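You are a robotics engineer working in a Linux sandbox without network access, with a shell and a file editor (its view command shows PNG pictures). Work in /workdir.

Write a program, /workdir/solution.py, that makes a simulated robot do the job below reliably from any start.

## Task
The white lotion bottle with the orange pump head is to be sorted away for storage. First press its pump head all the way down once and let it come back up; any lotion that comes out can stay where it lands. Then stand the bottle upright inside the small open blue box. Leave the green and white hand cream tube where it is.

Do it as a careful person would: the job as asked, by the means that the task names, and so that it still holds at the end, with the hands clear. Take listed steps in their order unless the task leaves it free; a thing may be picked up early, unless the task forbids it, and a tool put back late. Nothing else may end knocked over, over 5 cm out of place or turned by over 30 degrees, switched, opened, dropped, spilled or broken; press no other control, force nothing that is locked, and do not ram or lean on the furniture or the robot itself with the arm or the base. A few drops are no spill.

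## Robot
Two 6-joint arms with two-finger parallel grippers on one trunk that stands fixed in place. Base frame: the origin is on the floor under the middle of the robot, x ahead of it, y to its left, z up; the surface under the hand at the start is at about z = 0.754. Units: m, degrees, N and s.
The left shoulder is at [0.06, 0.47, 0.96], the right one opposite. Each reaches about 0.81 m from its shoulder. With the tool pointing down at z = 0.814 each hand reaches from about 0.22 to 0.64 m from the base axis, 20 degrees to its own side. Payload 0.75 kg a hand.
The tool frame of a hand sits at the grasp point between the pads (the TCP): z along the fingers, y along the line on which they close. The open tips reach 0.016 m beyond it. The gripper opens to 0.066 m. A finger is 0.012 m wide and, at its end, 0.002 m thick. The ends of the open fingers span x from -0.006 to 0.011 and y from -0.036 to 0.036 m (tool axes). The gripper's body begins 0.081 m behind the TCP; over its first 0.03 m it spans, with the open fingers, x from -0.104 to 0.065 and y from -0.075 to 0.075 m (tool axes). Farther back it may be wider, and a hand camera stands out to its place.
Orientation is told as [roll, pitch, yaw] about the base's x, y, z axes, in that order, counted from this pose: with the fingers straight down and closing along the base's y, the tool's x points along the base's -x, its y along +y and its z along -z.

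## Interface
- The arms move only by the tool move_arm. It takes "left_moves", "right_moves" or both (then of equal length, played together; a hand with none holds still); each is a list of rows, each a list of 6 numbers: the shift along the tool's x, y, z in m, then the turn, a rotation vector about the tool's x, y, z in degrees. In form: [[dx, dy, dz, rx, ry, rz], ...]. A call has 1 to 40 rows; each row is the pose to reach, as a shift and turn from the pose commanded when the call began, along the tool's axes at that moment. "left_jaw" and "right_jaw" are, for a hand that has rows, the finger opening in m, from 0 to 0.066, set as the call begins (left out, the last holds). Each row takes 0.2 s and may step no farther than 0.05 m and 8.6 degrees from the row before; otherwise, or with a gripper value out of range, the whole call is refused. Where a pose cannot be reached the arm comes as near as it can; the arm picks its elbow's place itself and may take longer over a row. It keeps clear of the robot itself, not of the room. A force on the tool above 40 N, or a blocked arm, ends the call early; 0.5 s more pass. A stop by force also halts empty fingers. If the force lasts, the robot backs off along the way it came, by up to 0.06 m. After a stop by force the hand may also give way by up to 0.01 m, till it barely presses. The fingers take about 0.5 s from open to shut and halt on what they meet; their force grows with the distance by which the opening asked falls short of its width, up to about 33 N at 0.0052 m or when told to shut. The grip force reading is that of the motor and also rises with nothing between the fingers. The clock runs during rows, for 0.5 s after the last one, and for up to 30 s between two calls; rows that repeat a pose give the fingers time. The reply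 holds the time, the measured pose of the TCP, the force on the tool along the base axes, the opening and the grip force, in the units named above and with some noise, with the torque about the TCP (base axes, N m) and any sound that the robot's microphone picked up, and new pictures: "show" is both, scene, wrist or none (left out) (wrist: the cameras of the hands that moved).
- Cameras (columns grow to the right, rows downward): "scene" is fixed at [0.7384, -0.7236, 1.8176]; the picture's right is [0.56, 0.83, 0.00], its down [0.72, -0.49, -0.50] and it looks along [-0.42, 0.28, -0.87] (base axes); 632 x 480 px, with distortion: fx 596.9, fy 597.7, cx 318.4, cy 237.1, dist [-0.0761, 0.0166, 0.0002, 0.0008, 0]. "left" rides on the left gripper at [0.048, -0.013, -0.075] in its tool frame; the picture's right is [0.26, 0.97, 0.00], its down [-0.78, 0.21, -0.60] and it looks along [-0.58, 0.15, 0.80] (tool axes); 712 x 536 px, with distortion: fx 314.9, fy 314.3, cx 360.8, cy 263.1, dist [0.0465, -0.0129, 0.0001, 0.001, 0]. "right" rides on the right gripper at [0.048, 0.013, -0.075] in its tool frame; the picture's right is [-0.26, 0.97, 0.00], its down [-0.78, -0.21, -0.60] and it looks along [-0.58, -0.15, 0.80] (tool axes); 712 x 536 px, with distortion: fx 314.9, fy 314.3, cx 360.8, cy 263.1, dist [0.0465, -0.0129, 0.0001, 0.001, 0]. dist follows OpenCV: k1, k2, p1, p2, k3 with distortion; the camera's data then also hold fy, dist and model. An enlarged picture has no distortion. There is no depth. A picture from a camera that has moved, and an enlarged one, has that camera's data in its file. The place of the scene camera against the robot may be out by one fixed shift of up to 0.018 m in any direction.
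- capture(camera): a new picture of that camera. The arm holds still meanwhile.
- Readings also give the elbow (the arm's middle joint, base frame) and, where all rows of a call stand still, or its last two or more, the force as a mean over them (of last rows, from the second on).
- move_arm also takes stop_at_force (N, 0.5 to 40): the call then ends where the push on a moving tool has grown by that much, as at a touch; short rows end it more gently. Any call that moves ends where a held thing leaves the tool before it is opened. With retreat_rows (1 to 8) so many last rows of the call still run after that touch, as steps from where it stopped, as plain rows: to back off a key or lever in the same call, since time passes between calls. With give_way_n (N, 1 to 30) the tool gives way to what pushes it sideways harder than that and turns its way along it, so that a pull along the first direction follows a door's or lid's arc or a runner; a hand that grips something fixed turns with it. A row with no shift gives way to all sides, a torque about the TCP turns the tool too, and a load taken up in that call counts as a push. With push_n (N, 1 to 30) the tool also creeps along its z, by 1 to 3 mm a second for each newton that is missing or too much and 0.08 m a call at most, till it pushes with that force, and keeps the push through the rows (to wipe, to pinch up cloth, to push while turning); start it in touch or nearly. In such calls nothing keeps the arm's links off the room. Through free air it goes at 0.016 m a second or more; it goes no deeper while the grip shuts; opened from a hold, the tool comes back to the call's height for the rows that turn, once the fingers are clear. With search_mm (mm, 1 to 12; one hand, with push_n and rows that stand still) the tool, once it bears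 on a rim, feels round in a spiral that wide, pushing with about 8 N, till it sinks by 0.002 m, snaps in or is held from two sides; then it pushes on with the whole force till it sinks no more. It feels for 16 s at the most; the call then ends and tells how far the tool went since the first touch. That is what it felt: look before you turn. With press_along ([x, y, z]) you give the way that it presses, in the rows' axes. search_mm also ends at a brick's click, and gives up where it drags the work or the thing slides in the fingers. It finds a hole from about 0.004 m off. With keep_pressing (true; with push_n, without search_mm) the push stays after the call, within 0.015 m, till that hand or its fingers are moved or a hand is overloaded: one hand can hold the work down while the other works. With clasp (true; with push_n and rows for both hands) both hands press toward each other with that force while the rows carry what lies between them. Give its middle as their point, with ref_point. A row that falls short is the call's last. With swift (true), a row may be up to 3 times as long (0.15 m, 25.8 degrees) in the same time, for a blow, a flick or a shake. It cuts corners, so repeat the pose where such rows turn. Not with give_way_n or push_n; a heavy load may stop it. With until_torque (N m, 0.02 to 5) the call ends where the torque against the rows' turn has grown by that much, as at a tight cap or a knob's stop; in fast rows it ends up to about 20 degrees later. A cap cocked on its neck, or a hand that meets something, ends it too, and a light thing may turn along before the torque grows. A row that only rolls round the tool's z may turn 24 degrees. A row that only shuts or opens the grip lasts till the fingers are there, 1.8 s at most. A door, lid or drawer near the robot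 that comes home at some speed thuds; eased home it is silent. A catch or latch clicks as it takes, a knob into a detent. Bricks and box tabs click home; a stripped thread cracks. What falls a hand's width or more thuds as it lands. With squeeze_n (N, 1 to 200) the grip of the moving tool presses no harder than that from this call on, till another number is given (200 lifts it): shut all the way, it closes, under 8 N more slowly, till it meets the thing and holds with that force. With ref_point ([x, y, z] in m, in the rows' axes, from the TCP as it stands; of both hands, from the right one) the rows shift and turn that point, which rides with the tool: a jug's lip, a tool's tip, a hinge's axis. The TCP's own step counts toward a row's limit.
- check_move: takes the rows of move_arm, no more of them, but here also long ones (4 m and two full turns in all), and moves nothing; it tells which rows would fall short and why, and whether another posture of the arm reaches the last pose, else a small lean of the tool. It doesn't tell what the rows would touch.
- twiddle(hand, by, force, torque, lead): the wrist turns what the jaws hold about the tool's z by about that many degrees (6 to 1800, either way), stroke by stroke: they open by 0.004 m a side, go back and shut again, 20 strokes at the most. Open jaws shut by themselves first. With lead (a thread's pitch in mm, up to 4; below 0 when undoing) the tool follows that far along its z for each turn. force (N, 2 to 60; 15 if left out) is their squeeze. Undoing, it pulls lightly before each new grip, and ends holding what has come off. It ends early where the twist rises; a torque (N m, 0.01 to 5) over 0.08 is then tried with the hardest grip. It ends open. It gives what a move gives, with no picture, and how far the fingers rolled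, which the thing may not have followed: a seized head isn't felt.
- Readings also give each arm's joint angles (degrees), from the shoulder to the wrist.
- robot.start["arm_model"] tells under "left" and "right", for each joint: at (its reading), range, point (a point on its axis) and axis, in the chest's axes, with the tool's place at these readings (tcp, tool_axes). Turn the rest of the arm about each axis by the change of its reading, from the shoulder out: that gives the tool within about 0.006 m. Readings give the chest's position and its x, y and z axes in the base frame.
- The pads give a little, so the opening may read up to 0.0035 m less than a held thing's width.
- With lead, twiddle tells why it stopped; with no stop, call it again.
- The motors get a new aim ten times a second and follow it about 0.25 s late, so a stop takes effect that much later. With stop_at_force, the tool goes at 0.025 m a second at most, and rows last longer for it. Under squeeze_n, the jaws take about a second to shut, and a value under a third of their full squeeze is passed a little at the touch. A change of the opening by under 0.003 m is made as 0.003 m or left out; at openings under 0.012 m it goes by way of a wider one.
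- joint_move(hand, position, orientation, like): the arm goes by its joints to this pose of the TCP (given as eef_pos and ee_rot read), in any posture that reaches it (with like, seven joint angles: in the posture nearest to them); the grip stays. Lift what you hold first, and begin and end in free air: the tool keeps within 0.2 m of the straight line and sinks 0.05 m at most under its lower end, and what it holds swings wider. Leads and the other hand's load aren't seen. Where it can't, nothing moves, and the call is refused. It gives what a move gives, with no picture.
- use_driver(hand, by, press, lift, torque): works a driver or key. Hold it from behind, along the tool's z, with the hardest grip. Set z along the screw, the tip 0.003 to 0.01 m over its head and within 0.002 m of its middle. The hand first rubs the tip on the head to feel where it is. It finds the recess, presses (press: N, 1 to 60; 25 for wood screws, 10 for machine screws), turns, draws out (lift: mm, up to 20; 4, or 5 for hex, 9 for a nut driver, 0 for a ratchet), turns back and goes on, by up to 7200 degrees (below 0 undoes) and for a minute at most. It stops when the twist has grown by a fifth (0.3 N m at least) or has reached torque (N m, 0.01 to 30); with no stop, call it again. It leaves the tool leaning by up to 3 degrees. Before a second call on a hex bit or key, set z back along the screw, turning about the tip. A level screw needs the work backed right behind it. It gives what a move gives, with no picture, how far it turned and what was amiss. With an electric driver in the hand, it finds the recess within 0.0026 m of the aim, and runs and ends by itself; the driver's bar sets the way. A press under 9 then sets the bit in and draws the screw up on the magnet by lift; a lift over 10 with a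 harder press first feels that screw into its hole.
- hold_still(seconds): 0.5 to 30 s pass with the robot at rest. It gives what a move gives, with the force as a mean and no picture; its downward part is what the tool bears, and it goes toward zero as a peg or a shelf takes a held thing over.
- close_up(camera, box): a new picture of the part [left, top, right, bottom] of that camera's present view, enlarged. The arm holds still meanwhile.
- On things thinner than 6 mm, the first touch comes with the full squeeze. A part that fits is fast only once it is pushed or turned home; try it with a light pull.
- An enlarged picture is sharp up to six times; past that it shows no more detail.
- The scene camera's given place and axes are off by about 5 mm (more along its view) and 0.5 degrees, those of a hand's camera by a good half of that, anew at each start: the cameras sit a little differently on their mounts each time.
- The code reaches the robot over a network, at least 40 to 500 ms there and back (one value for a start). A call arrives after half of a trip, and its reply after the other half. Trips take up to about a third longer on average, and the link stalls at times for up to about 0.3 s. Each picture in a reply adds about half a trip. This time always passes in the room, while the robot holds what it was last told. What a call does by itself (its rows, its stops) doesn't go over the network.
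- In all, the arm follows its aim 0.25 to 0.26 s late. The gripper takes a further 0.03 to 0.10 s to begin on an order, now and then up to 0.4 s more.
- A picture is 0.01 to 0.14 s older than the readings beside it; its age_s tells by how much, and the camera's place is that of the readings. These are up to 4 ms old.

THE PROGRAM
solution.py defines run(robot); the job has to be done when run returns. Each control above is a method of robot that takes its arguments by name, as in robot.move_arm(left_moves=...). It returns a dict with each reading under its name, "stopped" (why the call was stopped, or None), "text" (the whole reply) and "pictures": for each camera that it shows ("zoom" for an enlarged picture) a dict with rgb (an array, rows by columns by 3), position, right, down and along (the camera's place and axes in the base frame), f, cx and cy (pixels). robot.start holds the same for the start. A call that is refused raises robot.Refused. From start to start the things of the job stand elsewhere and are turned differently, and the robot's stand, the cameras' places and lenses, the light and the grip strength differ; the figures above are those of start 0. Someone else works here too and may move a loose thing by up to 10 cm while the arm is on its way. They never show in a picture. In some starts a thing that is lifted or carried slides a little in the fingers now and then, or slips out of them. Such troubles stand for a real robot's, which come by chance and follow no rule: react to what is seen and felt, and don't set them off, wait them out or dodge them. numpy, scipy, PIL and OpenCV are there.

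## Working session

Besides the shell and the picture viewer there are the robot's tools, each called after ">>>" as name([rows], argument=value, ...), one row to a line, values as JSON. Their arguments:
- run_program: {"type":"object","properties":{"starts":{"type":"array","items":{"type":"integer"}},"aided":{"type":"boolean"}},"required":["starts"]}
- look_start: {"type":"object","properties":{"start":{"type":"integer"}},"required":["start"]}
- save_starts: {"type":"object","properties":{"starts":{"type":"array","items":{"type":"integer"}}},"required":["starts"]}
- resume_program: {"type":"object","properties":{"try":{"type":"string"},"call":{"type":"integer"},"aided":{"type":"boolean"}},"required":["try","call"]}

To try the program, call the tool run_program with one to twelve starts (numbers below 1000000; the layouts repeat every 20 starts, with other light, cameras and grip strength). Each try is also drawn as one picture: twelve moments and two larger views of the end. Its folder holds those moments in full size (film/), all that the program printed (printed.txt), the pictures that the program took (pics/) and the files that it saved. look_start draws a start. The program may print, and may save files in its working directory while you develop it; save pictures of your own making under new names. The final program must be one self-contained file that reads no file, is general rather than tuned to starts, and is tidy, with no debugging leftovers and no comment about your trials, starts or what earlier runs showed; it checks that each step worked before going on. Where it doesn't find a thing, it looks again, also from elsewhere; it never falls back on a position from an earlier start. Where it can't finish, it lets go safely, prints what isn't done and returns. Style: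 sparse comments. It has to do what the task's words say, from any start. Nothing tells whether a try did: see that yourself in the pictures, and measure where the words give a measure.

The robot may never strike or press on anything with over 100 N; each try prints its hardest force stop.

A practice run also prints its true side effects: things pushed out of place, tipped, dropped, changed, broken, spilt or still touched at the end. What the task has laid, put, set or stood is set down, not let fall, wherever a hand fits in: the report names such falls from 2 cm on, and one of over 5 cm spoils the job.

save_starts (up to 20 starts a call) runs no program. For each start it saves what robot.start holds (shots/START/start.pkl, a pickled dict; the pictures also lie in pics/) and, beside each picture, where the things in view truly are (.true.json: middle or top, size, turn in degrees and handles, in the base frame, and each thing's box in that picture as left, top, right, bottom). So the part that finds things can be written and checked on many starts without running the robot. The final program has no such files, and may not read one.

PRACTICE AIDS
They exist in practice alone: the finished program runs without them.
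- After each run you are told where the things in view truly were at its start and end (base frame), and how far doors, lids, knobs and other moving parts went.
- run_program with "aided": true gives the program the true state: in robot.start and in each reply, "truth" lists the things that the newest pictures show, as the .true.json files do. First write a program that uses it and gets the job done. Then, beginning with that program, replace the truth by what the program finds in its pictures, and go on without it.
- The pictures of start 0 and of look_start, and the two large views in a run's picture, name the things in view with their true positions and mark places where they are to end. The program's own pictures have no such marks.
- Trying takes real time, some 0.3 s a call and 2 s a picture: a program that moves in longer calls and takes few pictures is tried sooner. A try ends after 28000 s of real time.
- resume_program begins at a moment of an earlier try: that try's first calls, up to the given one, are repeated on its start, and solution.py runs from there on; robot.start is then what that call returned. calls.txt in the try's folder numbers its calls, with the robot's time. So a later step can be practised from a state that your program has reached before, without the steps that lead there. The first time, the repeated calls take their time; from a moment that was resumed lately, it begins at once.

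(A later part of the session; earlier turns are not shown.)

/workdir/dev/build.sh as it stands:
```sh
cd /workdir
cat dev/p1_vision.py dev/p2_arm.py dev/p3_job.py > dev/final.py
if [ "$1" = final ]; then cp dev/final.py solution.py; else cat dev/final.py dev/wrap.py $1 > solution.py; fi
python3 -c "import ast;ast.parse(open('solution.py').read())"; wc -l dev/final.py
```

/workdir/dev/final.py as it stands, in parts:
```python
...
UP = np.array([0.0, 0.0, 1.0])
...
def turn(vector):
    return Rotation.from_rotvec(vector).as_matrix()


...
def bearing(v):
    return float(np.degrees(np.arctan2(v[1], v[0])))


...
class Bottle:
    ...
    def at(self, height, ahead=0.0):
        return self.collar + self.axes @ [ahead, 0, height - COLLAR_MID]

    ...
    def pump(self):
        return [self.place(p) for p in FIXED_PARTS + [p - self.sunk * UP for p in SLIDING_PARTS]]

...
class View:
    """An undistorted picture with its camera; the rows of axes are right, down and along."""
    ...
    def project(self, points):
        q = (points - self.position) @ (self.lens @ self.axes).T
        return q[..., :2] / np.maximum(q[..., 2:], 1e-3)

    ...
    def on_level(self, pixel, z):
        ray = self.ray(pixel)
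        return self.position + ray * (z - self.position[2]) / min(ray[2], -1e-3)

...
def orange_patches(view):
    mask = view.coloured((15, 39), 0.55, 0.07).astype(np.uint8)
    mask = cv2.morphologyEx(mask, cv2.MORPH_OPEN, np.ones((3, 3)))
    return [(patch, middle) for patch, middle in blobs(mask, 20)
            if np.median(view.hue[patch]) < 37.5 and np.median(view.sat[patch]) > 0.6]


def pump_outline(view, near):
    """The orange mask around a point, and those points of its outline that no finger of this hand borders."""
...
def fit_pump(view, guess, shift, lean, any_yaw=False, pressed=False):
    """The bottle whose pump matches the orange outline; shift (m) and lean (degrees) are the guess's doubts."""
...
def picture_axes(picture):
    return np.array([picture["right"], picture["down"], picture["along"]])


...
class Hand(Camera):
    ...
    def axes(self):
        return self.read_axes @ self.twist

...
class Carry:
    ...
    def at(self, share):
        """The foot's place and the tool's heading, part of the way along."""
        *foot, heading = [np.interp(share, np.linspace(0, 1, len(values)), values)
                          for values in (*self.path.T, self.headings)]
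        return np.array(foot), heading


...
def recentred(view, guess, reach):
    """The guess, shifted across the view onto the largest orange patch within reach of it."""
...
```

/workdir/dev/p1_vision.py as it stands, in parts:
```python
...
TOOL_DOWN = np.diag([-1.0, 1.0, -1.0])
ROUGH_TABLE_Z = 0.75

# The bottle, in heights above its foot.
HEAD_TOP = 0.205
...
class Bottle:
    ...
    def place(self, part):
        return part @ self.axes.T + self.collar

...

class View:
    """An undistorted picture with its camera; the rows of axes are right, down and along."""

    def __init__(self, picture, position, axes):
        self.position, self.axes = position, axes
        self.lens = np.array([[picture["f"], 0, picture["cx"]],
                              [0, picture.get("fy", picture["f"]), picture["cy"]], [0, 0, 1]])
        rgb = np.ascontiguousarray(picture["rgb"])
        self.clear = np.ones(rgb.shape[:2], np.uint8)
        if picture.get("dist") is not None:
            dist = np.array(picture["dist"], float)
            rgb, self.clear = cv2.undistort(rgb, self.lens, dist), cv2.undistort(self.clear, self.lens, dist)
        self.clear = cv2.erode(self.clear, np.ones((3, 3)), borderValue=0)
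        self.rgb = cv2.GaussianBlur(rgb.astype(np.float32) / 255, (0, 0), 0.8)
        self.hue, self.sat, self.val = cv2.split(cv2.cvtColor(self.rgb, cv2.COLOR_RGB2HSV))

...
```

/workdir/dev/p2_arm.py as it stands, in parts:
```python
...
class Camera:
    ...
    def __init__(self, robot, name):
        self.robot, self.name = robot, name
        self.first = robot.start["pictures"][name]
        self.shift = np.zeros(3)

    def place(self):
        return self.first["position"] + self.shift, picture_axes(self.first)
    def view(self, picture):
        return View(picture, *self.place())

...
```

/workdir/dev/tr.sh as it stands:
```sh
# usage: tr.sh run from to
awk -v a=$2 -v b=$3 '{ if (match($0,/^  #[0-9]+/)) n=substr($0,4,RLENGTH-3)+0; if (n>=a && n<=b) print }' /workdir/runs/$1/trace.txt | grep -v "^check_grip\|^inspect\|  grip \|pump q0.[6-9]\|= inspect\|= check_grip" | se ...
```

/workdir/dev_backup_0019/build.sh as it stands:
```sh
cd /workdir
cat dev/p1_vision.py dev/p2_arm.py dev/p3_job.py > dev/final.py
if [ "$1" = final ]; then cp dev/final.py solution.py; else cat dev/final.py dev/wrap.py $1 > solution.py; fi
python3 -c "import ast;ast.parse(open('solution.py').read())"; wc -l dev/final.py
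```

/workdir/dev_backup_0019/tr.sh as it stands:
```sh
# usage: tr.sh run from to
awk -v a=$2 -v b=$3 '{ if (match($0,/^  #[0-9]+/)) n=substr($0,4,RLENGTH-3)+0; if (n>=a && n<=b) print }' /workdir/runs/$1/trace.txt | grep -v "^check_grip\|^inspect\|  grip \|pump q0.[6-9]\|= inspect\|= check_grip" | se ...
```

```bash
cd /workdir && ls runs/022_start110 runs/022_start110/pics | head -90 | tr '\n' ' '; echo; sed -n 1,50p runs/022_start110/calls.txt | cut -c1-200; sh dev/tr.sh 023_start110 14 52
```

```text
runs/022_start110: calls.txt film film.png pics printed.txt solution.py  runs/022_start110/pics: 000_left.json 000_left.png 000_right.json 000_right.png 000_scene.json 000_scene.png 001_scene.json 001_scene.png 002_zoom.json 002_zoom.png 003_scene.json 003_scene.png 004_zoom.json 004_zoom.png 008_left.json 008_left.png 010_left.json 010_left.png 014_left.json 014_left.png 021_left.json 021_left.png 023_left.json 023_left.png 025_left.json 025_left.png 028_left.json 028_left.png 030_left.json 030_left.png 032_left.json 032_left.png 034_left.json 034_left.png 037_left.json 037_left.png 047_left.json 047_left.png 048_left.json 048_left.png 049_zoom.json 049_zoom.png 050_zoom.json 050_zoom.png 051_scene.json 051_scene.png 055_right.json 055_right.png 057_right.json 057_right.png 059_right.json 059_right.png 062_right.json 062_right.png 064_right.json 064_right.png 066_right.json 066_right.png 069_right.json 069_right.png 071_right.json 071_right.png 072_zoom.json 072_zoom.png 073_zoom.json 073_zoom.png 075_right.json 075_right.png 076_zoom.json 076_zoom.png 077_zoom.json 077_zoom.png 079_zoom.json 079_zoom.png 080_zoom.json 080_zoom.png 082_right.json 082_right.png 085_right.json 085_right.png 087_right.json 
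1 0.5 s capture
2 0.7 s close_up
3 1.4 s capture
4 1.8 s close_up
5 5.5 s move_arm
6 9.0 s move_arm
7 9.2 s capture
8 10.8 s move_arm
9 11.0 s capture
10 13.2 s move_arm
11 14.2 s move_arm
12 14.4 s capture
13 16.6 s move_arm
14 17.9 s move_arm
15 19.2 s move_arm
16 20.5 s move_arm
17 21.8 s move_arm
18 21.9 s capture
19 23.4 s move_arm
20 23.5 s capture
21 25.0 s move_arm
22 25.2 s capture
23 26.6 s move_arm
24 26.8 s capture
25 28.2 s move_arm
26 28.4 s capture
27 29.9 s move_arm
28 30.1 s capture
29 31.5 s move_arm
30 31.7 s capture
31 33.3 s move_arm
32 33.5 s capture
33 35.0 s move_arm
34 36.2 s move_arm
35 37.5 s move_arm
36 38.8 s move_arm
37 40.7 s move_arm
38 42.0 s move_arm
39 43.2 s move_arm
40 43.4 s capture
41 43.9 s capture
42 44.4 s close_up
43 44.7 s close_up
44 45.4 s capture
45 48.9 s move_arm
46 51.9 s move_arm
47 52.1 s capture
48 53.5 s move_arm
49 53.7 s capture
50 56.7 s move_arm
 #14 17.3 l 2 [ 432.7 -11.2 1007.2] [ 2.2 -33.3 -51.9] F [-13.2 18.8 -6.3] w 0.0659 0.0 j-4,53 | [441. -5. 920.2] lean 0.0
 #15 18.4 l 2 [ 431.6 -12.5 1002.5] [ 2.4 -32.9 -51.9] F [-4.4 8. 1.5] w 0.0659 0.0 j-4,53 | [441. -5. 920.2] lean 0.0
 #17 20.7 l 4 [ 431.7 -12.6 1001.3] [ 2.4 -32.8 -51.9] F [-7.4 11.4 -0.8] w 0.0 18.2 j-4,53 | [441. -5. 920.2] lean 0.0
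push_home left 
 #18 22.0 l 3 [432.2 -12.8 996.5] [ 2.6 -32.4 -52.4] F [-9.3 9.8 -0.4] w 0.0 18.9 j-4,53 | [441. -5. 920.2] lean 0.0
 #19 23.3 l 3 [434.2 -13.6 994.7] [ 2.5 -32.9 -52.3] F [ 1.2 -3.4 5.8] w 0.0 18.9 j-4,52 | [441. -5. 920.2] lean 0.0
 #20 24.6 l 3 [433.5 -13.1 989.9] [ 2.3 -32.6 -52.2] F [ 2.5 -3.6 7. ] w 0.0 18.5 j-4,52 | [441. -5. 920.2] lean 0.0
 #21 25.9 l 3 [433.8 -12.8 984.8] [ 2. -32.4 -51.7] F [-1.3 2.5 4.3] w 0.0 18.8 j-4,52 | [441. -5. 920.2] lean 0.0
 #23 27.6 l 3 [434. -13. 980.8] [ 2. -32.5 -51.7] F [ 3.3 -4.9 9. ] w 0.0 18.9 j-4,51 | [441. -5. 920.5] lean 0.0 sunk 1.6
 #25 29.2 l 3 [434.1 -13.1 978.7] [ 2.3 -32.6 -52. ] F [ 4.9 -6.5 9.7] w 0.0 18.4 j-4,50 | [441. -5. 920.6] lean 0.0 sunk 3.7
 #27 30.8 l 3 [434.3 -13.3 976.1] [ 2.3 -32.9 -52.1] F [-0.3 -1.8 8.9] w 0.0 19.0 j-4,49 | [441.6 -5.6 920.4] lean 0.4 sunk 6.4
 #29 32.4 l 3 [434.2 -13.4 973.3] [ 2.3 -32.9 -52.1] F [ 9.2 -12.8 14.8] w 0.0 18.4 j-4,49 | [441. -5. 920.3] lean 0.0 sunk 9.1
 #31 34.0 l 3 [433.8 -13.4 971.8] [ 2.6 -32.9 -52.4] F [ 2. -5.4 11.3] w 0.0 18.6 j-4,48 | [441. -5. 920.5] lean 0.0 sunk 10.5
 #33 35.7 l 3 [433.5 -13.2 970.9] [ 2.5 -33. -52.2] F [-5.5 6.6 9.5] w 0.0 19.0 j-4,48 | [441. -5. 920.4] lean 0.0 sunk 11.4
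 #35 37.4 l 3 [433.6 -13.5 969.5] [ 2.5 -33.1 -52.2] F [ 9.7 -13.7 20.2] w 0.0 19.1 j-4,48 | [441. -5. 920.6] lean 0.0 sunk 12.7
 #37 39.0 l 3 [433.3 -12.8 970.5] [ 2.4 -32.9 -52. ] F [-5.5 6.1 12.2] w 0.0 18.6 j-4,48 | [441. -5. 920.6] lean 0.0 sunk 11.7
 #39 40.6 l 3 [433.5 -13.2 969. ] [ 2.4 -33.1 -52. ] F [ 9.6 -14.9 21.5] w 0.0 19.3 j-4,48 | [441. -5. 920.2] lean 0.0 sunk 13.0
ease_off left 
 #41 42.2 l 3 [433.1 -10.5 974.1] [ 2.6 -31.1 -52.2] F [-10.5 11.9 5.7] w 0.0 18.2 j-4,52 | [439.9 -2.6 920.5] lean 1.1 sunk 8.5
 #42 43.5 l 3 [433.5 -10.6 978.4] [ 2.5 -30.8 -52.2] F [-12.5 14.7 0.8] w 0.0 18.1 j-4,53 | [440.3 -2.7 920.8] lean 1.0 sunk 4.2
 #43 44.8 l 3 [433.2 -10. 982. ] [ 2.6 -30.5 -52.2] F [-11.5 15.6 -5.4] w 0.0 18.5 j-4,54 | [441. -5. 920.5] lean 0.0 sunk 0.6
 #44 46.0 l 3 [434.8 -12.5 992.8] [ 2.5 -31.2 -52.1] F [-11. 14.5 -6.2] w 0.0 18.4 j-4,55 | [441. -5. 920.2] lean 0.0
 #45 47.9 l 4 [434.6 -13.1 993. ] [ 2.6 -31.4 -52.2] F [-9.1 13.8 -5.1] w 0.0655 0.0 j-4,55 | [441. -5. 920.2] lean 0.0
 #46 49.2 l 3 [ 429.5 -7.3 1006.1] [ 2.3 -30.8 -51.9] F [ 14.2 -18.6 1.5] w 0.0655 0.2 j-4,57 | [441. -5. 920.2] lean 0.0
 #47 50.5 l 3 [ 427.3 -6.3 1020.9] [ 2.4 -32. -52. ] F [ 12.8 -16.4 0. ] w 0.0655 0.2 j-4,57 | [441. -5. 920.2] lean 0.0
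store_bottle
locate_box 
 #51 box q0.67 [557.2 -93.2 761.6] from [ 95.3 1.5 155.9] err [-8.8 -6.2] relerr [-2.3 1.5]
 = locate_box collar err [-6.5 -7.7 6.5] foot err [-6.5 -7.7 6.5] FUSED [-2.3 1.5]
stand_by left 
```

```bash
cd /workdir && cat > dev/t12.py <<'EOF'
import re,glob,sys,numpy as np
np.set_printoptions(precision=1,suppress=True,linewidth=200)
for pre in sys.argv[1:]:
  for f in sorted(glob.glob('runs/%s*/trace.txt'%pre)):
    L=open(f).read().split('\n')
    a=[i for i,l in enumerate(L) if l.startswith('push_home')][0]; b=[i for i,l in enumerate(L) if l.startswith('ease_off')][0]
    rows=[]
    for l in L[a:b]:
        m=re.search(r'pump q([\d.]+).*sunk ([-\d.]+)',l)
        if m: rows[-1][2:4]=float(m[2]),float(m[1]); continue
        m=re.search(r'\[([^\]]*)\] \[([^\]]*)\] F \[([^\]]*)\].*sunk ([-\d.]+)',l)
        if m:
            F=np.array(m[3].split(),float)
            rows.append([float(m[1].split()[2]),float(m[4]),np.nan,np.nan,F[2],np.linalg.norm(F)])
    R=np.array(rows); k=R[:,1]>9
    e=R[k,2]-R[k,1]
    print(f[5:-10].replace('start',''),'n',len(R),'at13',int((R[:,1]>12.9).sum()),'err %.1f..%.1f'%(np.nanmin(e),np.nanmax(e)),'q%.2f'%np.nanmin(R[k,3]),'Fz %.0f |F| %.0f'%(R[:,4].max(),R[:,5].max()),R[-6:,1])
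EOF
python3 dev/t12.py 018 019 020 023
```

```text
018_20 n 12 at13 2 err -0.5..-0.3 q0.97 Fz 30 |F| 31 [ 7.7  9.2 10.6 12.5 13.  13. ]
018_22 n 14 at13 3 err -0.2..0.0 q0.98 Fz 25 |F| 25 [ 8.2  9.9 11.6 13.  13.  13. ]
018_24 n 18 at13 6 err 0.2..0.5 q0.97 Fz 34 |F| 36 [13. 13. 13. 13. 13. 13.]
018_26 n 14 at13 3 err -0.5..-0.2 q0.97 Fz 29 |F| 29 [ 8.5 10.3 11.8 13.  13.  13. ]
018_27 n 13 at13 3 err 0.3..0.4 q0.97 Fz 27 |F| 27 [ 8.6 10.  11.3 13.  13.  13. ]
018_28 n 12 at13 3 err 0.0..0.1 q0.97 Fz 28 |F| 33 [ 7.1  9.4 11.7 13.  13.  13. ]
018_29 n 15 at13 3 err -0.1..0.2 q0.98 Fz 28 |F| 29 [ 9.2 10.6 11.9 13.  13.  13. ]
018_30 n 14 at13 2 err 0.0..0.2 q0.98 Fz 28 |F| 31 [ 8.8 10.5 11.6 12.8 13.  13. ]
018_33 n 19 at13 2 err -0.7..-0.6 q0.95 Fz 26 |F| 26 [ 8.9 10.5 11.4 12.6 13.  13. ]
018_35 n 16 at13 2 err 0.2..0.3 q0.98 Fz 29 |F| 34 [ 9.5 10.9 12.  12.9 13.  13. ]
018_36 n 17 at13 3 err 0.2..0.3 q0.97 Fz 26 |F| 27 [10.3 10.8 11.7 13.  13.  13. ]
018_39 n 18 at13 6 err -0.8..-0.6 q0.97 Fz 31 |F| 33 [13. 13. 13. 13. 13. 13.]
019_40 n 16 at13 2 err -0.1..0.0 q0.98 Fz 28 |F| 29 [ 8.6 10.3 11.4 12.4 13.  13. ]
019_42 n 17 at13 4 err -0.3..-0.1 q0.97 Fz 26 |F| 34 [10.9 12.5 13.  13.  13.  13. ]
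019_43 n 16 at13 2 err -0.2..-0.1 q0.98 Fz 30 |F| 31 [ 8.6  9.9 12.1 12.9 13.  13. ]
019_44 n 17 at13 3 err 0.2..0.5 q0.98 Fz 32 |F| 33 [11.9 11.9 12.4 13.  13.  13. ]
019_45 n 14 at13 3 err 0.1..0.5 q0.99 Fz 24 |F| 25 [ 9.  10.  11.4 13.  13.  13. ]
019_46 n 14 at13 3 err 0.3..0.4 q0.98 Fz 26 |F| 27 [ 9.6 11.4 12.1 13.  13.  13. ]
019_47 n 13 at13 3 err 0.2..0.4 q0.97 Fz 25 |F| 26 [ 8.4  9.8 11.3 13.  13.  13. ]
019_48 n 12 at13 3 err -0.3..-0.2 q0.97 Fz 31 |F| 32 [ 8.5 10.3 12.3 13.  13.  13. ]
019_49 n 14 at13 3 err 0.0..0.1 q0.98 Fz 30 |F| 30 [ 9.7 10.7 11.8 13.  13.  13. ]
019_50 n 12 at13 3 err -0.2..-0.1 q0.97 Fz 34 |F| 34 [ 7.7 10.1 12.1 13.  13.  13. ]
019_51 n 15 at13 4 err 0.4..0.6 q0.98 Fz 32 |F| 33 [11.2 12.5 13.  13.  13.  13. ]
019_52 n 14 at13 3 err 0.2..0.3 q0.96 Fz 28 |F| 28 [ 8.9 10.4 12.3 13.  13.  13. ]
020_60 n 13 at13 1 err -0.3..-0.2 q0.97 Fz 20 |F| 21 [ 8.8  8.7 10.6 12.3 12.2 13. ]
020_61 n 14 at13 3 err -0.5..-0.3 q0.97 Fz 32 |F| 33 [ 9.6 10.6 11.7 13.  13.  13. ]
020_62 n 15 at13 3 err -0.1..0.3 q0.98 Fz 27 |F| 29 [ 9.4 10.5 11.6 13.  13.  13. ]
020_63 n 16 at13 2 err -0.1..0.1 q0.97 Fz 30 |F| 31 [ 8.5 10.6 11.2 12.4 13.  13. ]
020_64 n 15 at13 3 err -0.8..-0.5 q0.98 Fz 29 |F| 30 [ 9.9 11.  12.5 13.  13.  13. ]
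020_65 n 15 at13 3 err 0.2..0.7 q0.98 Fz 28 |F| 28 [ 9.1 10.6 11.8 13.  13.  13. ]
020_66 n 16 at13 3 err 0.2..0.4 q0.98 Fz 28 |F| 29 [10. 11. 12. 13. 13. 13.]
020_67 n 13 at13 2 err 0.1..0.2 q0.98 Fz 26 |F| 26 [ 8.1 10.2 11.2 12.6 13.  13. ]
020_68 n 19 at13 5 err -0.9..-0.7 q0.97 Fz 35 |F| 36 [12.5 13.  13.  13.  13.  13. ]
020_69 n 14 at13 3 err 0.1..0.2 q0.98 Fz 32 |F| 33 [ 8.9  9.7 11.1 13.  13.  13. ]
023_110 n 13 at13 1 err -0.3..-0.1 q0.97 Fz 22 |F| 28 [ 9.1 10.5 11.4 12.7 11.7 13. ]
023_117 n 14 at13 3 err -0.1..0.4 q0.98 Fz 31 |F| 33 [ 9.5 11.2 12.5 13.  13.  13. ]
023_119 n 14 at13 3 err -0.6..-0.4 q0.98 Fz 29 |F| 30 [ 9.4 10.4 12.  13.  13.  13. ]
023_1234 n 15 at13 3 err 0.4..0.6 q0.98 Fz 22 |F| 25 [10.7 12.1 12.1 13.  13.  13. ]
```

```bash
cd /workdir && cat > dev/t13.py <<'EOF'
import sys,json,numpy as np,cv2,glob
sys.path.insert(0,'dev')
from final import *
np.set_printoptions(precision=1,suppress=True,linewidth=200)
def load(f):
    j=json.load(open(f[:-4]+'.json')); j['rgb']=cv2.imread(f)[...,::-1]
    for k in ('position','right','down','along'): j[k]=np.array(j[k])
    return j
if __name__=='__main__':
    b=Bottle(np.array([.441,-.005,.9202]),turn(UP*np.radians(302)))
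    for i,f in enumerate(sorted(glob.glob('runs/022_start110/pics/0[1-4]*_left.png'))):
        p=load(f); v=View(p,p['position'],picture_axes(p))
        s=fit_pump(v,recentred(v,b,.1) if i==0 else b,0.02,5,pressed=True); b=s
        print(f[-12:],p['position']*1000,np.degrees(Rotation.from_matrix(picture_axes(p)).as_euler('xyz')),'sunk %.1f q %.2f'%(s.sunk*1000,s.quality))
EOF
python3 dev/t13.py; for r in runs/020_start6[0-9] runs/023*; do awk '/^push_home/{f=1} /^ease_off/{exit} f&&/pump q/{match($0,/sunk [-0-9.]+/); printf "%s/%s ", substr($0,RSTART+5,RLENGTH-5), t} f&&/ F /{t=$NF}' $r/trace.txt; echo; done
```

```text
010_left.png [ 361.4   61.1 1073.1] [-118.8  -45.4   27.7] sunk 0.6 q 0.96
014_left.png [ 371.1   43.2 1036.7] [-119.3  -45.6   28.5] sunk 0.6 q 0.95
021_left.png [ 370.5   39.7 1021.4] [-120.5  -45.    29.2] sunk 0.2 q 0.84
023_left.png [ 370.8   39.7 1016.7] [-120.2  -45.    29. ] sunk 2.7 q 0.83
025_left.png [ 370.8   40.1 1011.9] [-119.9  -45.    28.8] sunk 7.2 q 0.83
028_left.png [ 371.1   40.2 1010.5] [-119.6  -44.9   28.4] sunk 8.5 q 0.83
030_left.png [ 370.4   40.9 1008.1] [-119.8  -45.3   29. ] sunk 10.7 q 0.81
032_left.png [ 370.4   41.  1008.5] [-119.7  -45.    28.6] sunk 10.6 q 0.81
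034_left.png [ 370.9   40.8 1008.6] [-119.4  -45.    28.5] sunk 10.3 q 0.81
037_left.png [ 371.1   41.4 1007.7] [-119.6  -45.2   28.8] sunk 11.3 q 0.81
047_left.png [ 365.6   48.  1061.1] [-120.8  -45.    29.1] sunk 0.6 q 0.96
048_left.png [ 365.6   48.  1061.1] [-120.8  -45.    29.1] sunk 0.7 q 0.96
0.2/-0.0 2.1/1.7 3.0/3.0 5.5/5.7 8.7/8.8 8.5/8.7 10.4/10.6 12.0/12.3 11.9/12.2 12.7/13.0 
-1.3/-0.0 -1.3/0.9 0.9/3.3 2.8/5.0 4.8/6.4 7.0/7.9 9.1/9.6 10.2/10.6 11.3/11.7 12.6/13.0 12.6/13.0 12.7/13.0 
0.1/-0.0 0.4/0.8 1.8/2.3 3.2/3.7 4.8/5.2 7.3/7.2 8.4/8.3 9.3/9.4 10.7/10.5 11.8/11.6 13.2/13.0 13.3/13.0 13.3/13.0 
0.3/-0.0 -0.1/0.0 1.3/1.2 3.4/3.3 4.8/4.8 6.5/6.4 7.7/7.5 8.6/8.5 10.7/10.6 11.3/11.2 12.5/12.4 12.9/13.0 13.0/13.0 
-0.3/-0.0 -0.5/-0.0 1.4/2.1 2.7/3.4 4.8/5.5 5.8/6.7 8.0/8.6 9.3/9.9 10.2/11.0 11.8/12.5 12.2/13.0 12.5/13.0 12.5/13.0 
0.4/-0.0 1.3/0.4 4.0/3.1 6.0/5.1 6.8/6.1 7.7/7.1 9.8/9.1 11.2/10.6 12.3/11.8 13.2/13.0 13.4/13.0 13.5/13.0 
0.8/-0.0 1.1/-0.0 2.7/1.8 4.4/3.5 6.3/5.6 7.9/7.4 9.1/8.6 10.4/10.0 11.3/11.0 12.4/12.0 13.4/13.0 13.4/13.0 13.2/13.0 
0.0/-0.0 0.2/-0.0 3.9/3.7 5.0/4.7 5.9/5.6 8.3/8.1 10.4/10.2 11.4/11.2 12.8/12.6 13.1/13.0 13.1/13.0 
-1.5/-0.0 -1.6/0.0 -0.1/2.2 1.7/3.6 3.6/5.0 5.2/6.4 6.9/7.8 7.9/8.8 9.2/10.0 10.1/10.9 11.2/11.9 11.8/12.5 12.2/13.0 12.3/13.0 12.2/13.0 12.3/13.0 12.1/13.0 
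0.3/-0.0 0.3/-0.0 2.5/2.1 4.2/4.0 5.9/5.8 7.4/7.2 9.0/8.9 9.8/9.7 11.3/11.1 13.1/13.0 13.1/13.0 13.1/13.0 
-0.7/-0.0 0.5/1.6 2.9/3.7 5.7/6.4 8.8/9.1 10.3/10.5 11.2/11.4 12.5/12.7 11.6/11.7 12.7/13.0 
-0.1/-0.0 0.6/0.1 2.7/2.0 5.0/4.4 6.9/6.3 8.5/8.1 9.8/9.5 11.4/11.2 12.6/12.5 13.4/13.0 13.0/13.0 12.9/13.0 
-0.5/-0.0 1.5/2.0 3.6/4.2 5.8/6.3 7.1/7.6 8.8/9.4 10.0/10.4 11.5/12.0 12.5/13.0 12.4/13.0 12.5/13.0 
1.0/-0.0 0.8/-0.0 2.7/1.9 3.8/3.2 5.6/5.0 8.0/7.6 10.5/10.1 11.3/10.7 12.6/12.1 12.5/12.1 13.4/13.0 13.4/13.0 13.4/13.0 
```

View /workdir/runs/022_start119/film.png

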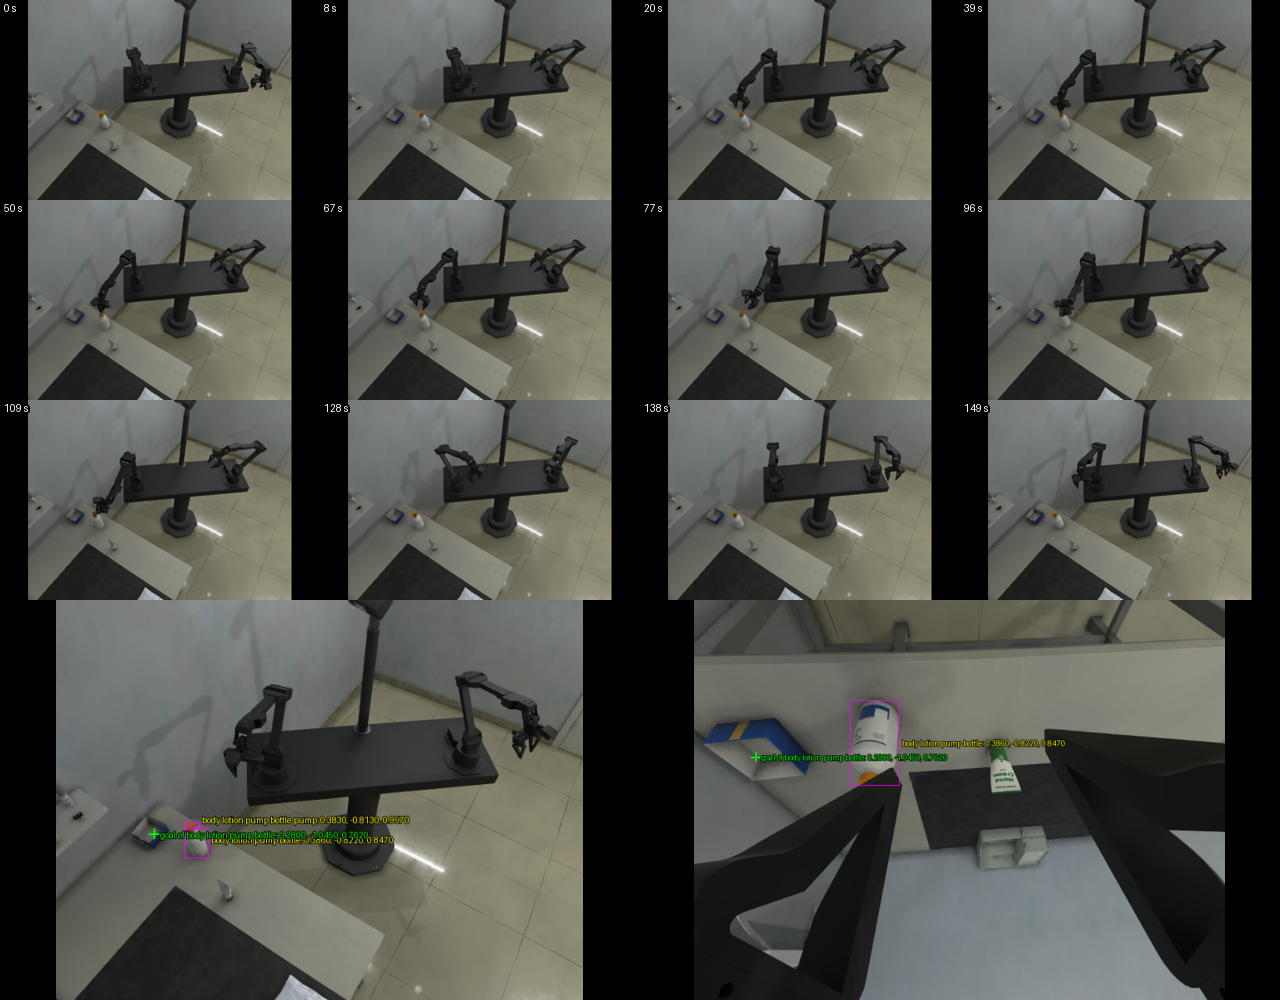

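```bash
cd /workdir && ls runs/022_start119/pics/*.png | tail -24 | xargs -n1 basename | tr '\n' ' '; cat > dev/t14.py <<'EOF'
import sys; sys.path.insert(0,'dev')
from t13 import *
ims=[]
for f in sorted(glob.glob('runs/022_start119/pics/*.png'))[-20:]:
    p=load(f); v=View(p,p['position'],picture_axes(p))
    ps=orange_patches(v)
    print(f[-13:],[(int(a.sum()),np.round(v.on_level(m,.947),3).tolist()) for a,m in ps[:3]],end=' ')
    if 'zoom' in f and ps:
        m=v.on_level(ps[0][1],.947)
        s=fit_pump(v,Bottle(m-0.02*UP,np.eye(3)),[.04,.04,.012],1,any_yaw=True)
        print(s and (s.quality,s.collar*1000,bearing(s.axes[:,0])),end='')
        im=np.ascontiguousarray(p['rgb'][...,::-1]); mask,px=pump_outline(v,m)
        for q in px: cv2.circle(im,tuple(int(x) for x in q),1,(0,255,0),-1)
        for part in s.pump(): cv2.polylines(im,[cv2.convexHull(v.project(part).astype(np.int32))],True,(255,0,0),1)
        ims.append(im[100:400,150:500])
    print()
cv2.imwrite('v/a.png',np.hstack(ims[-3:]))
EOF
python3 dev/t14.py
```

```text
081_right.png 084_right.png 086_right.png 087_zoom.png 088_zoom.png 091_right.png 092_right.png 093_right.png 097_right.png 102_scene.png 103_zoom.png 105_left.png 108_right.png 109_scene.png 110_zoom.png 112_left.png 115_right.png 116_zoom.png 117_scene.png 118_zoom.png 120_left.png 122_right.png 123_scene.png 124_zoom.png /088_zoom.png [(309, [0.379, -0.806, 0.947]), (146, [0.431, -1.024, 0.947])] (0.8947368421052632, array([ 385.8, -793.3,  930.3]), 21.18019073680991)
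091_right.png [(8103, [0.372, -0.788, 0.947]), (294, [0.393, -0.837, 0.947]), (76, [0.359, -0.839, 0.947])] 
092_right.png [(8463, [0.372, -0.789, 0.947]), (278, [0.393, -0.836, 0.947]), (47, [0.358, -0.822, 0.947])] 
093_right.png [(8078, [0.372, -0.788, 0.947]), (290, [0.393, -0.836, 0.947]), (117, [0.359, -0.821, 0.947])] 
097_right.png [(8526, [0.37, -0.769, 0.947]), (291, [0.392, -0.826, 0.947])] 
102_scene.png [(165, [0.39, -0.832, 0.947])] 
/103_zoom.png [(5567, [0.393, -0.831, 0.947])] (0.36091386230317996, array([ 425.4, -822.6,  976. ]), 101.62969940624404)
/105_left.png [] 
108_right.png [] 
109_scene.png [(170, [0.389, -0.832, 0.947])] 
/110_zoom.png [(5603, [0.393, -0.831, 0.947])] (0.3421929230970727, array([ 417.3, -826.2,  963.5]), 102.9891064935685)
/112_left.png [] 
115_right.png [(235, [0.365, -0.738, 0.947])] 
/116_zoom.png [(4771, [0.364, -0.74, 0.947])] (0.12199408473397857, array([ 356.3, -735.7,  919.3]), -157.84510699684427)
117_scene.png [(170, [0.389, -0.832, 0.947])] 
/118_zoom.png [(5595, [0.393, -0.831, 0.947])] (0.42261201991465147, array([ 418.8, -825.6,  965.7]), 103.93992268551453)
/120_left.png [] 
122_right.png [(254, [0.363, -0.771, 0.947])] 
123_scene.png [(170, [0.389, -0.832, 0.947])] 
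/124_zoom.png [(5596, [0.393, -0.831, 0.947])] (0.39062989203234194, array([ 415.1, -827.2,  959.9]), 104.0932297305362)
```

View /workdir/v/a.png

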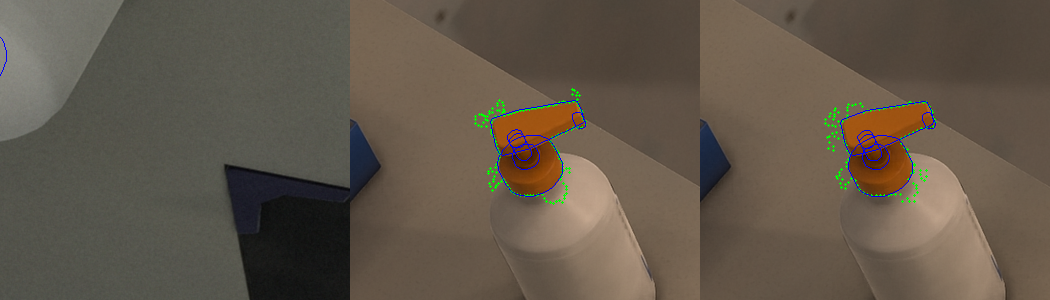

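```bash
cd /workdir && cat > dev/t15.py <<'EOF'
import sys,os; sys.path.insert(0,'dev')
from t13 import *
np.set_printoptions(precision=2)
seen={}
for d in sorted(glob.glob('runs/*_start*')): seen[int(d.split('start')[1])]=d
rows=[]
for s,d in sorted(seen.items()):
    r=[s]
    for c in ('scene','left','right'):
        f=d+'/pics/000_%s.png'%c
        if not os.path.exists(f): break
        a=load(f)['rgb'].astype(float); a=cv2.blur(a,(5,5)); g=a[...,1]
        k=(g>np.percentile(g,50))&(a.max(2)<245)
        r+=[np.median(a[k][:,0]/g[k]),np.median(a[k][:,2]/g[k])]
        if c=='scene':
            p=load(f); v=View(p,p['position'],picture_axes(p)); o=orange_patches(v)
            r+=[np.median(g[k])]+([np.median(v.hue[o[0][0]]),np.median(v.sat[o[0][0]])] if o else [np.nan]*2)
        else:
            fg=np.vstack([a[480:,:120].reshape(-1,3),a[480:,-120:].reshape(-1,3)]); fg=fg[fg[:,1]<np.percentile(fg[:,1],60)].mean(0); r+=[fg[0]/fg[1],fg[2]/fg[1]]
    else: rows.append(r)
R=np.array(rows); print(len(R))
print('start sR sB bright hue sat | lR lB fR fB | rR rB fR fB')
print(np.nanpercentile(R,[0,5,25,50,75,95,100],axis=0))
o=np.argsort(R[:,1]/R[:,2]); print(R[o[:4]]); print(R[o[-6:]])
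EOF
python3 dev/t15.py
```

```text
78
start sR sB bright hue sat | lR lB fR fB | rR rB fR fB
[[   0.      0.86    0.82   87.36   27.38    0.67    0.87    0.82    0.84    0.92    0.87    0.89    0.76    0.9 ]
 [   3.85    0.91    0.91   92.97   30.03    0.69    0.91    0.88    0.86    0.95    0.92    0.92    0.86    0.94]
 [  19.25    0.95    0.95  100.87   31.16    0.73    0.95    0.94    0.9     1.01    0.95    0.95    0.91    1.  ]
 [  45.5     0.97    0.98  108.24   31.98    0.78    0.96    0.96    0.93    1.04    0.97    0.97    0.92    1.04]
 [ 101.75    1.      1.01  116.71   33.07    0.81    1.      1.01    0.97    1.08    0.99    0.99    0.96    1.08]
 [ 117.15    1.03    1.05  130.11   34.98    0.84    1.03    1.07    1.02    1.1     1.03    1.04    1.02    1.12]
 [5678.      1.17    1.08  138.76   36.7     0.85    1.06    1.08    1.06    1.14    1.08    1.08    1.07    1.23]]
[[1234.      0.86    1.08   91.44   36.7     0.81    0.89    1.08    0.86    1.1     0.91    0.99    0.83    1.11]
 [  60.      0.89    1.05   99.32   34.23    0.76    0.88    1.08    0.86    1.09    0.96    0.98    0.91    1.05]
 [  26.      0.9     1.05  124.64   35.16    0.76    1.01    0.85    1.      0.98    0.98    0.96    0.93    1.06]
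 [  52.      0.94    1.08   99.76   33.21    0.81    0.97    1.07    0.97    1.07    0.96    1.01    0.92    1.11]]
[[ 66.     1.02   0.89 113.04  31.85   0.82   1.01   0.91   1.     0.94   1.01   0.9    0.98   0.96]
 [ 15.     1.03   0.89 123.68  30.39   0.73   0.97   0.91   0.9    0.99   0.99   0.94   0.95   0.99]
 [ 45.     1.06   0.93 101.2   29.94   0.83   1.06   0.92   1.06   0.96   1.03   0.93   1.03   0.97]
 [  4.     1.06   0.91 136.12  29.31   0.73   1.     0.94   0.99   0.99   1.05   0.93   1.05   0.98]
 [ 47.     1.04   0.9  112.28  30.04   0.76   0.98   0.94   0.95   1.01   0.96   0.95   0.91   1.04]
 [119.     1.17   0.82 116.24  27.38   0.81   1.03   0.82   0.98   0.92   1.     0.9    0.98   0.93]]
```

```bash
cd /workdir && python3 - <<'EOF'
p='dev/p1_vision.py'
s=open(p).read()
s=s.replace('''class View:
    """An undistorted picture with its camera; the rows of axes are right, down and along."""

    def __init__(self, picture, position, axes):
''','''def white_balance(rgb):
    """The gains that turn the brighter half of a wide picture grey."""
    colours = cv2.blur(rgb.astype(np.float32), (5, 5)).reshape(-1, 3) + 1
    bright = colours[colours[:, 1] >= np.median(colours[:, 1])]
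    return np.clip(ROOM_GREY / np.median(bright / bright[:, 1:2], 0), 0.7, 1.4).astype(np.float32)


class View:
    """An undistorted picture with its camera; the rows of axes are right, down and along."""

    def __init__(self, picture, position, axes, gains=1):
''')
s=s.replace("rgb.astype(np.float32) / 255, (0, 0), 0.8)","rgb.astype(np.float32) * gains / 255, (0, 0), 0.8)")
s=s.replace("ROUGH_TABLE_Z = 0.75\n","ROUGH_TABLE_Z = 0.75\nROOM_GREY = np.array([0.97, 1.0, 0.98])\n")
open(p,'w').write(s)
p='dev/p2_arm.py'
s=open(p).read()
s=s.replace('''        self.shift = np.zeros(3)

''','''        self.gains = white_balance(self.first["rgb"])
        self.shift = np.zeros(3)

''')
s=s.replace("return View(picture, *self.place())","return View(picture, *self.place(), self.gains)")
open(p,'w').write(s)
EOF
sh dev/build.sh; nproc; cat > dev/t16.py <<'EOF'
import os; os.environ['OMP_NUM_THREADS']=os.environ['OPENBLAS_NUM_THREADS']='1'
import sys,pickle; sys.path.insert(0,'dev')
from t13 import *
from multiprocessing import Pool
cv2.setNumThreads(0)
def one(d):
    G={c:white_balance(load(d+'/pics/000_%s.png'%c)['rgb']) for c in ('scene','left','right')}
    P=[(np.array(json.load(open(f))['position']),f.split('_')[-1][:-5]) for f in glob.glob(d+'/pics/*.json') if 'zoom' not in f and 'true' not in f]
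    out=[]
    for i,e in enumerate(pickle.load(open(d+'/fits.pkl','rb'))):
        if i%2 and e['kind']=='pump': continue
        p=e['picture']; dist,c=min((np.linalg.norm(a-p['position']),c) for a,c in P)
        if dist>0.002: c='left' if p['position'][1]>0 else 'right'
        a=[Bottle(**x) if isinstance(x,dict) else x for x in e['a']]; q=[]
        for g in (1,G[c]):
            v=View(p,e['position'],e['axes'],g); v.clear=np.unpackbits(e['clear'])[:v.clear.size].reshape(v.clear.shape)
            r={'pump':fit_pump,'box':fit_box,'body':fit_body}[e['kind']](v,*a,**e['k']); q.append(r.quality if r else 0)
        out.append((e['kind']+('-scene' if c=='scene' else '-hand'),*q,d[5:],e['call']))
    return out
if __name__=='__main__':
    D=[os.path.dirname(f) for pre in sys.argv[1:] for f in glob.glob('runs/%s*/fits.pkl'%pre)]
    R=sum(Pool().map(one,D),[])
    np.set_printoptions(precision=2)
    for k in sorted({r[0] for r in R}):
        Q=np.array([r[1:3] for r in R if r[0]==k]); print(k,len(Q),*np.percentile(Q,[2,10,25,50],axis=0).T,np.percentile(Q[:,1]-Q[:,0],[0,2,98,100]))
    for r in sorted(R,key=lambda r:r[2]-r[1])[:6]: print(r)
EOF
time python3 dev/t16.py 019 020 023; sed -i "s/v=View(p,p\['position'\],picture_axes(p))$/v=View(p,p['position'],picture_axes(p),white_balance(load('runs\/022_start119\/pics\/000_scene.png')['rgb']))/" dev/t14.py; python3 dev/t14.py | grep zoom
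```

```text
1212 dev/final.py
2
body-hand 26 [0.5  0.53 0.59 0.62] [0.5  0.53 0.59 0.62] [-0.03 -0.02  0.03  0.03]
body-scene 31 [0.27 0.44 0.48 0.57] [0.28 0.44 0.49 0.57] [-0.03 -0.02  0.04  0.04]
box-hand 92 [0.29 0.34 0.44 0.55] [0.26 0.32 0.44 0.56] [-0.05 -0.04  0.04  0.07]
box-scene 271 [0.05 0.29 0.46 0.6 ] [0.05 0.36 0.48 0.61] [-0.07 -0.04  0.23  0.3 ]
pump-hand 568 [0.49 0.67 0.79 0.91] [0.53 0.67 0.81 0.92] [-0.32 -0.08  0.08  0.33]
pump-scene 133 [0.   0.07 0.64 0.85] [0.   0.07 0.66 0.84] [-0.22 -0.1   0.16  0.29]
('pump-hand', 0.449074541194408, 0.12951034908866232, '020_start62', 157)
('pump-scene', 0.9743965997065223, 0.7565147271029624, '023_start110', 2)
('pump-scene', 0.9724173361679403, 0.7616992350060185, '019_start47', 2)
('pump-hand', 0.8168936170212766, 0.7009241266895802, '019_start43', 92)
('pump-hand', 0.7698037466547725, 0.6546362442878214, '019_start46', 161)
('pump-hand', 0.8255758305863715, 0.7130085823267642, '019_start43', 111)
/088_zoom.png [(188, [0.372, -0.807, 0.947]), (76, [0.394, -0.804, 0.947])] (0.855, array([ 384.6, -793.8,  928.7]), 19.803563856738535)
/103_zoom.png [(5312, [0.393, -0.831, 0.947])] (0.9549231041187909, array([ 402. , -833.3,  940.5]), 104.73448133507824)
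/110_zoom.png [(5332, [0.393, -0.831, 0.947])] (0.9608849557522124, array([ 402.3, -833.2,  941. ]), 104.78680920689207)
/116_zoom.png [(1427, [0.37, -0.749, 0.947])] (0.03583950136345929, array([ 366. , -747.8,  917.3]), -57.22463410346979)
/118_zoom.png [(5332, [0.393, -0.831, 0.947])] (0.9591511936339523, array([ 402.4, -833.1,  941.1]), 104.8218044474408)
/124_zoom.png [(5334, [0.393, -0.831, 0.947])] (0.9591367415531576, array([ 402.1, -833.3,  940.7]), 104.75272887738758)
real	3m6.125s
user	5m14.019s
sys	0m4.535s
```

```bash
cd /workdir && cat > dev/t17.py <<'EOF'
import sys,pickle; sys.path.insert(0,'dev')
from t13 import *
ims=[]
for arg in sys.argv[1:]:
    d,call,c=arg.split(':'); d='runs/'+d
    e=[e for e in pickle.load(open(d+'/fits.pkl','rb')) if e['call']==int(call)][0]
    p=e['picture']; a=[Bottle(**x) if isinstance(x,dict) else x for x in e['a']]
    for g in (1,white_balance(load(d+'/pics/000_%s.png'%c)['rgb'])):
        v=View(p,e['position'],e['axes'],g); v.clear=np.unpackbits(e['clear'])[:v.clear.size].reshape(v.clear.shape)
        s=fit_pump(v,*a,**e['k']); print(arg,g,s.quality,s.collar*1000,bearing(s.axes[:,0]))
        im=np.ascontiguousarray((v.rgb[...,::-1].clip(0,1)*255).astype(np.uint8)); mask,px=pump_outline(v,a[0].at(.185))
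        for q in px: cv2.circle(im,tuple(int(x) for x in q),1,(0,255,0),-1)
        for part in s.pump(): cv2.polylines(im,[cv2.convexHull(v.project(part).astype(np.int32))],True,(255,0,0),1)
        ims.append(im[110:380,180:450])
cv2.imwrite('v/a.png',np.hstack(ims))
EOF
python3 dev/t17.py 023_start110:2:scene 019_start47:2:scene; grep -n "^take\|^carry\|^enter_box\|!! bring\|!! enter\|^put_back" runs/023_start1234/trace.txt | cut -c1-110
```

```text
023_start110:2:scene 1 0.9743965997065223 [439.3   4.9 924.3] -57.474502753316045
023_start110:2:scene [1. 1. 1.] 0.7565147271029624 [438.5   4.9 923.3] -57.82445808395837
019_start47:2:scene 1 0.9724173361679403 [421.4 138.4 933.8] -89.23678193171402
019_start47:2:scene [0.9 1.  1.1] 0.7616992350060185 [422.1 138.7 935. ] -89.06056936269813
74:take left tilt 45 heads [-47.1 -42.2] cost 0.8
102:carry left tilt 45 heads [-47.1 -42.2] cost 0.8 
206:take right tilt 60 heads [45.6 14.5] cost 11.3
236:carry right tilt 60 heads [45.6 14.5] cost 11.3 
264:!! bring Overreach('the outstretched right arm met its force limit')
271:enter_box 
285:!! bring Overreach('the outstretched right arm met its force limit')
298:!! bring Overreach('the outstretched right arm met its force limit')
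311:!! bring Overreach('the outstretched right arm met its force limit')
324:!! bring Overreach('the outstretched right arm met its force limit')
337:!! bring Overreach('the outstretched right arm met its force limit')
350:!! bring Overreach('the outstretched right arm met its force limit')
363:!! bring Overreach('the outstretched right arm met its force limit')
401:!! enter_box Setback("the bottle doesn't go into the box")
404:put_back
470:take right tilt 60 heads [54.2 53.8] cost 2.3
500:carry right tilt 60 heads [54.2 53.8] cost 2.3 
527:enter_box 
```

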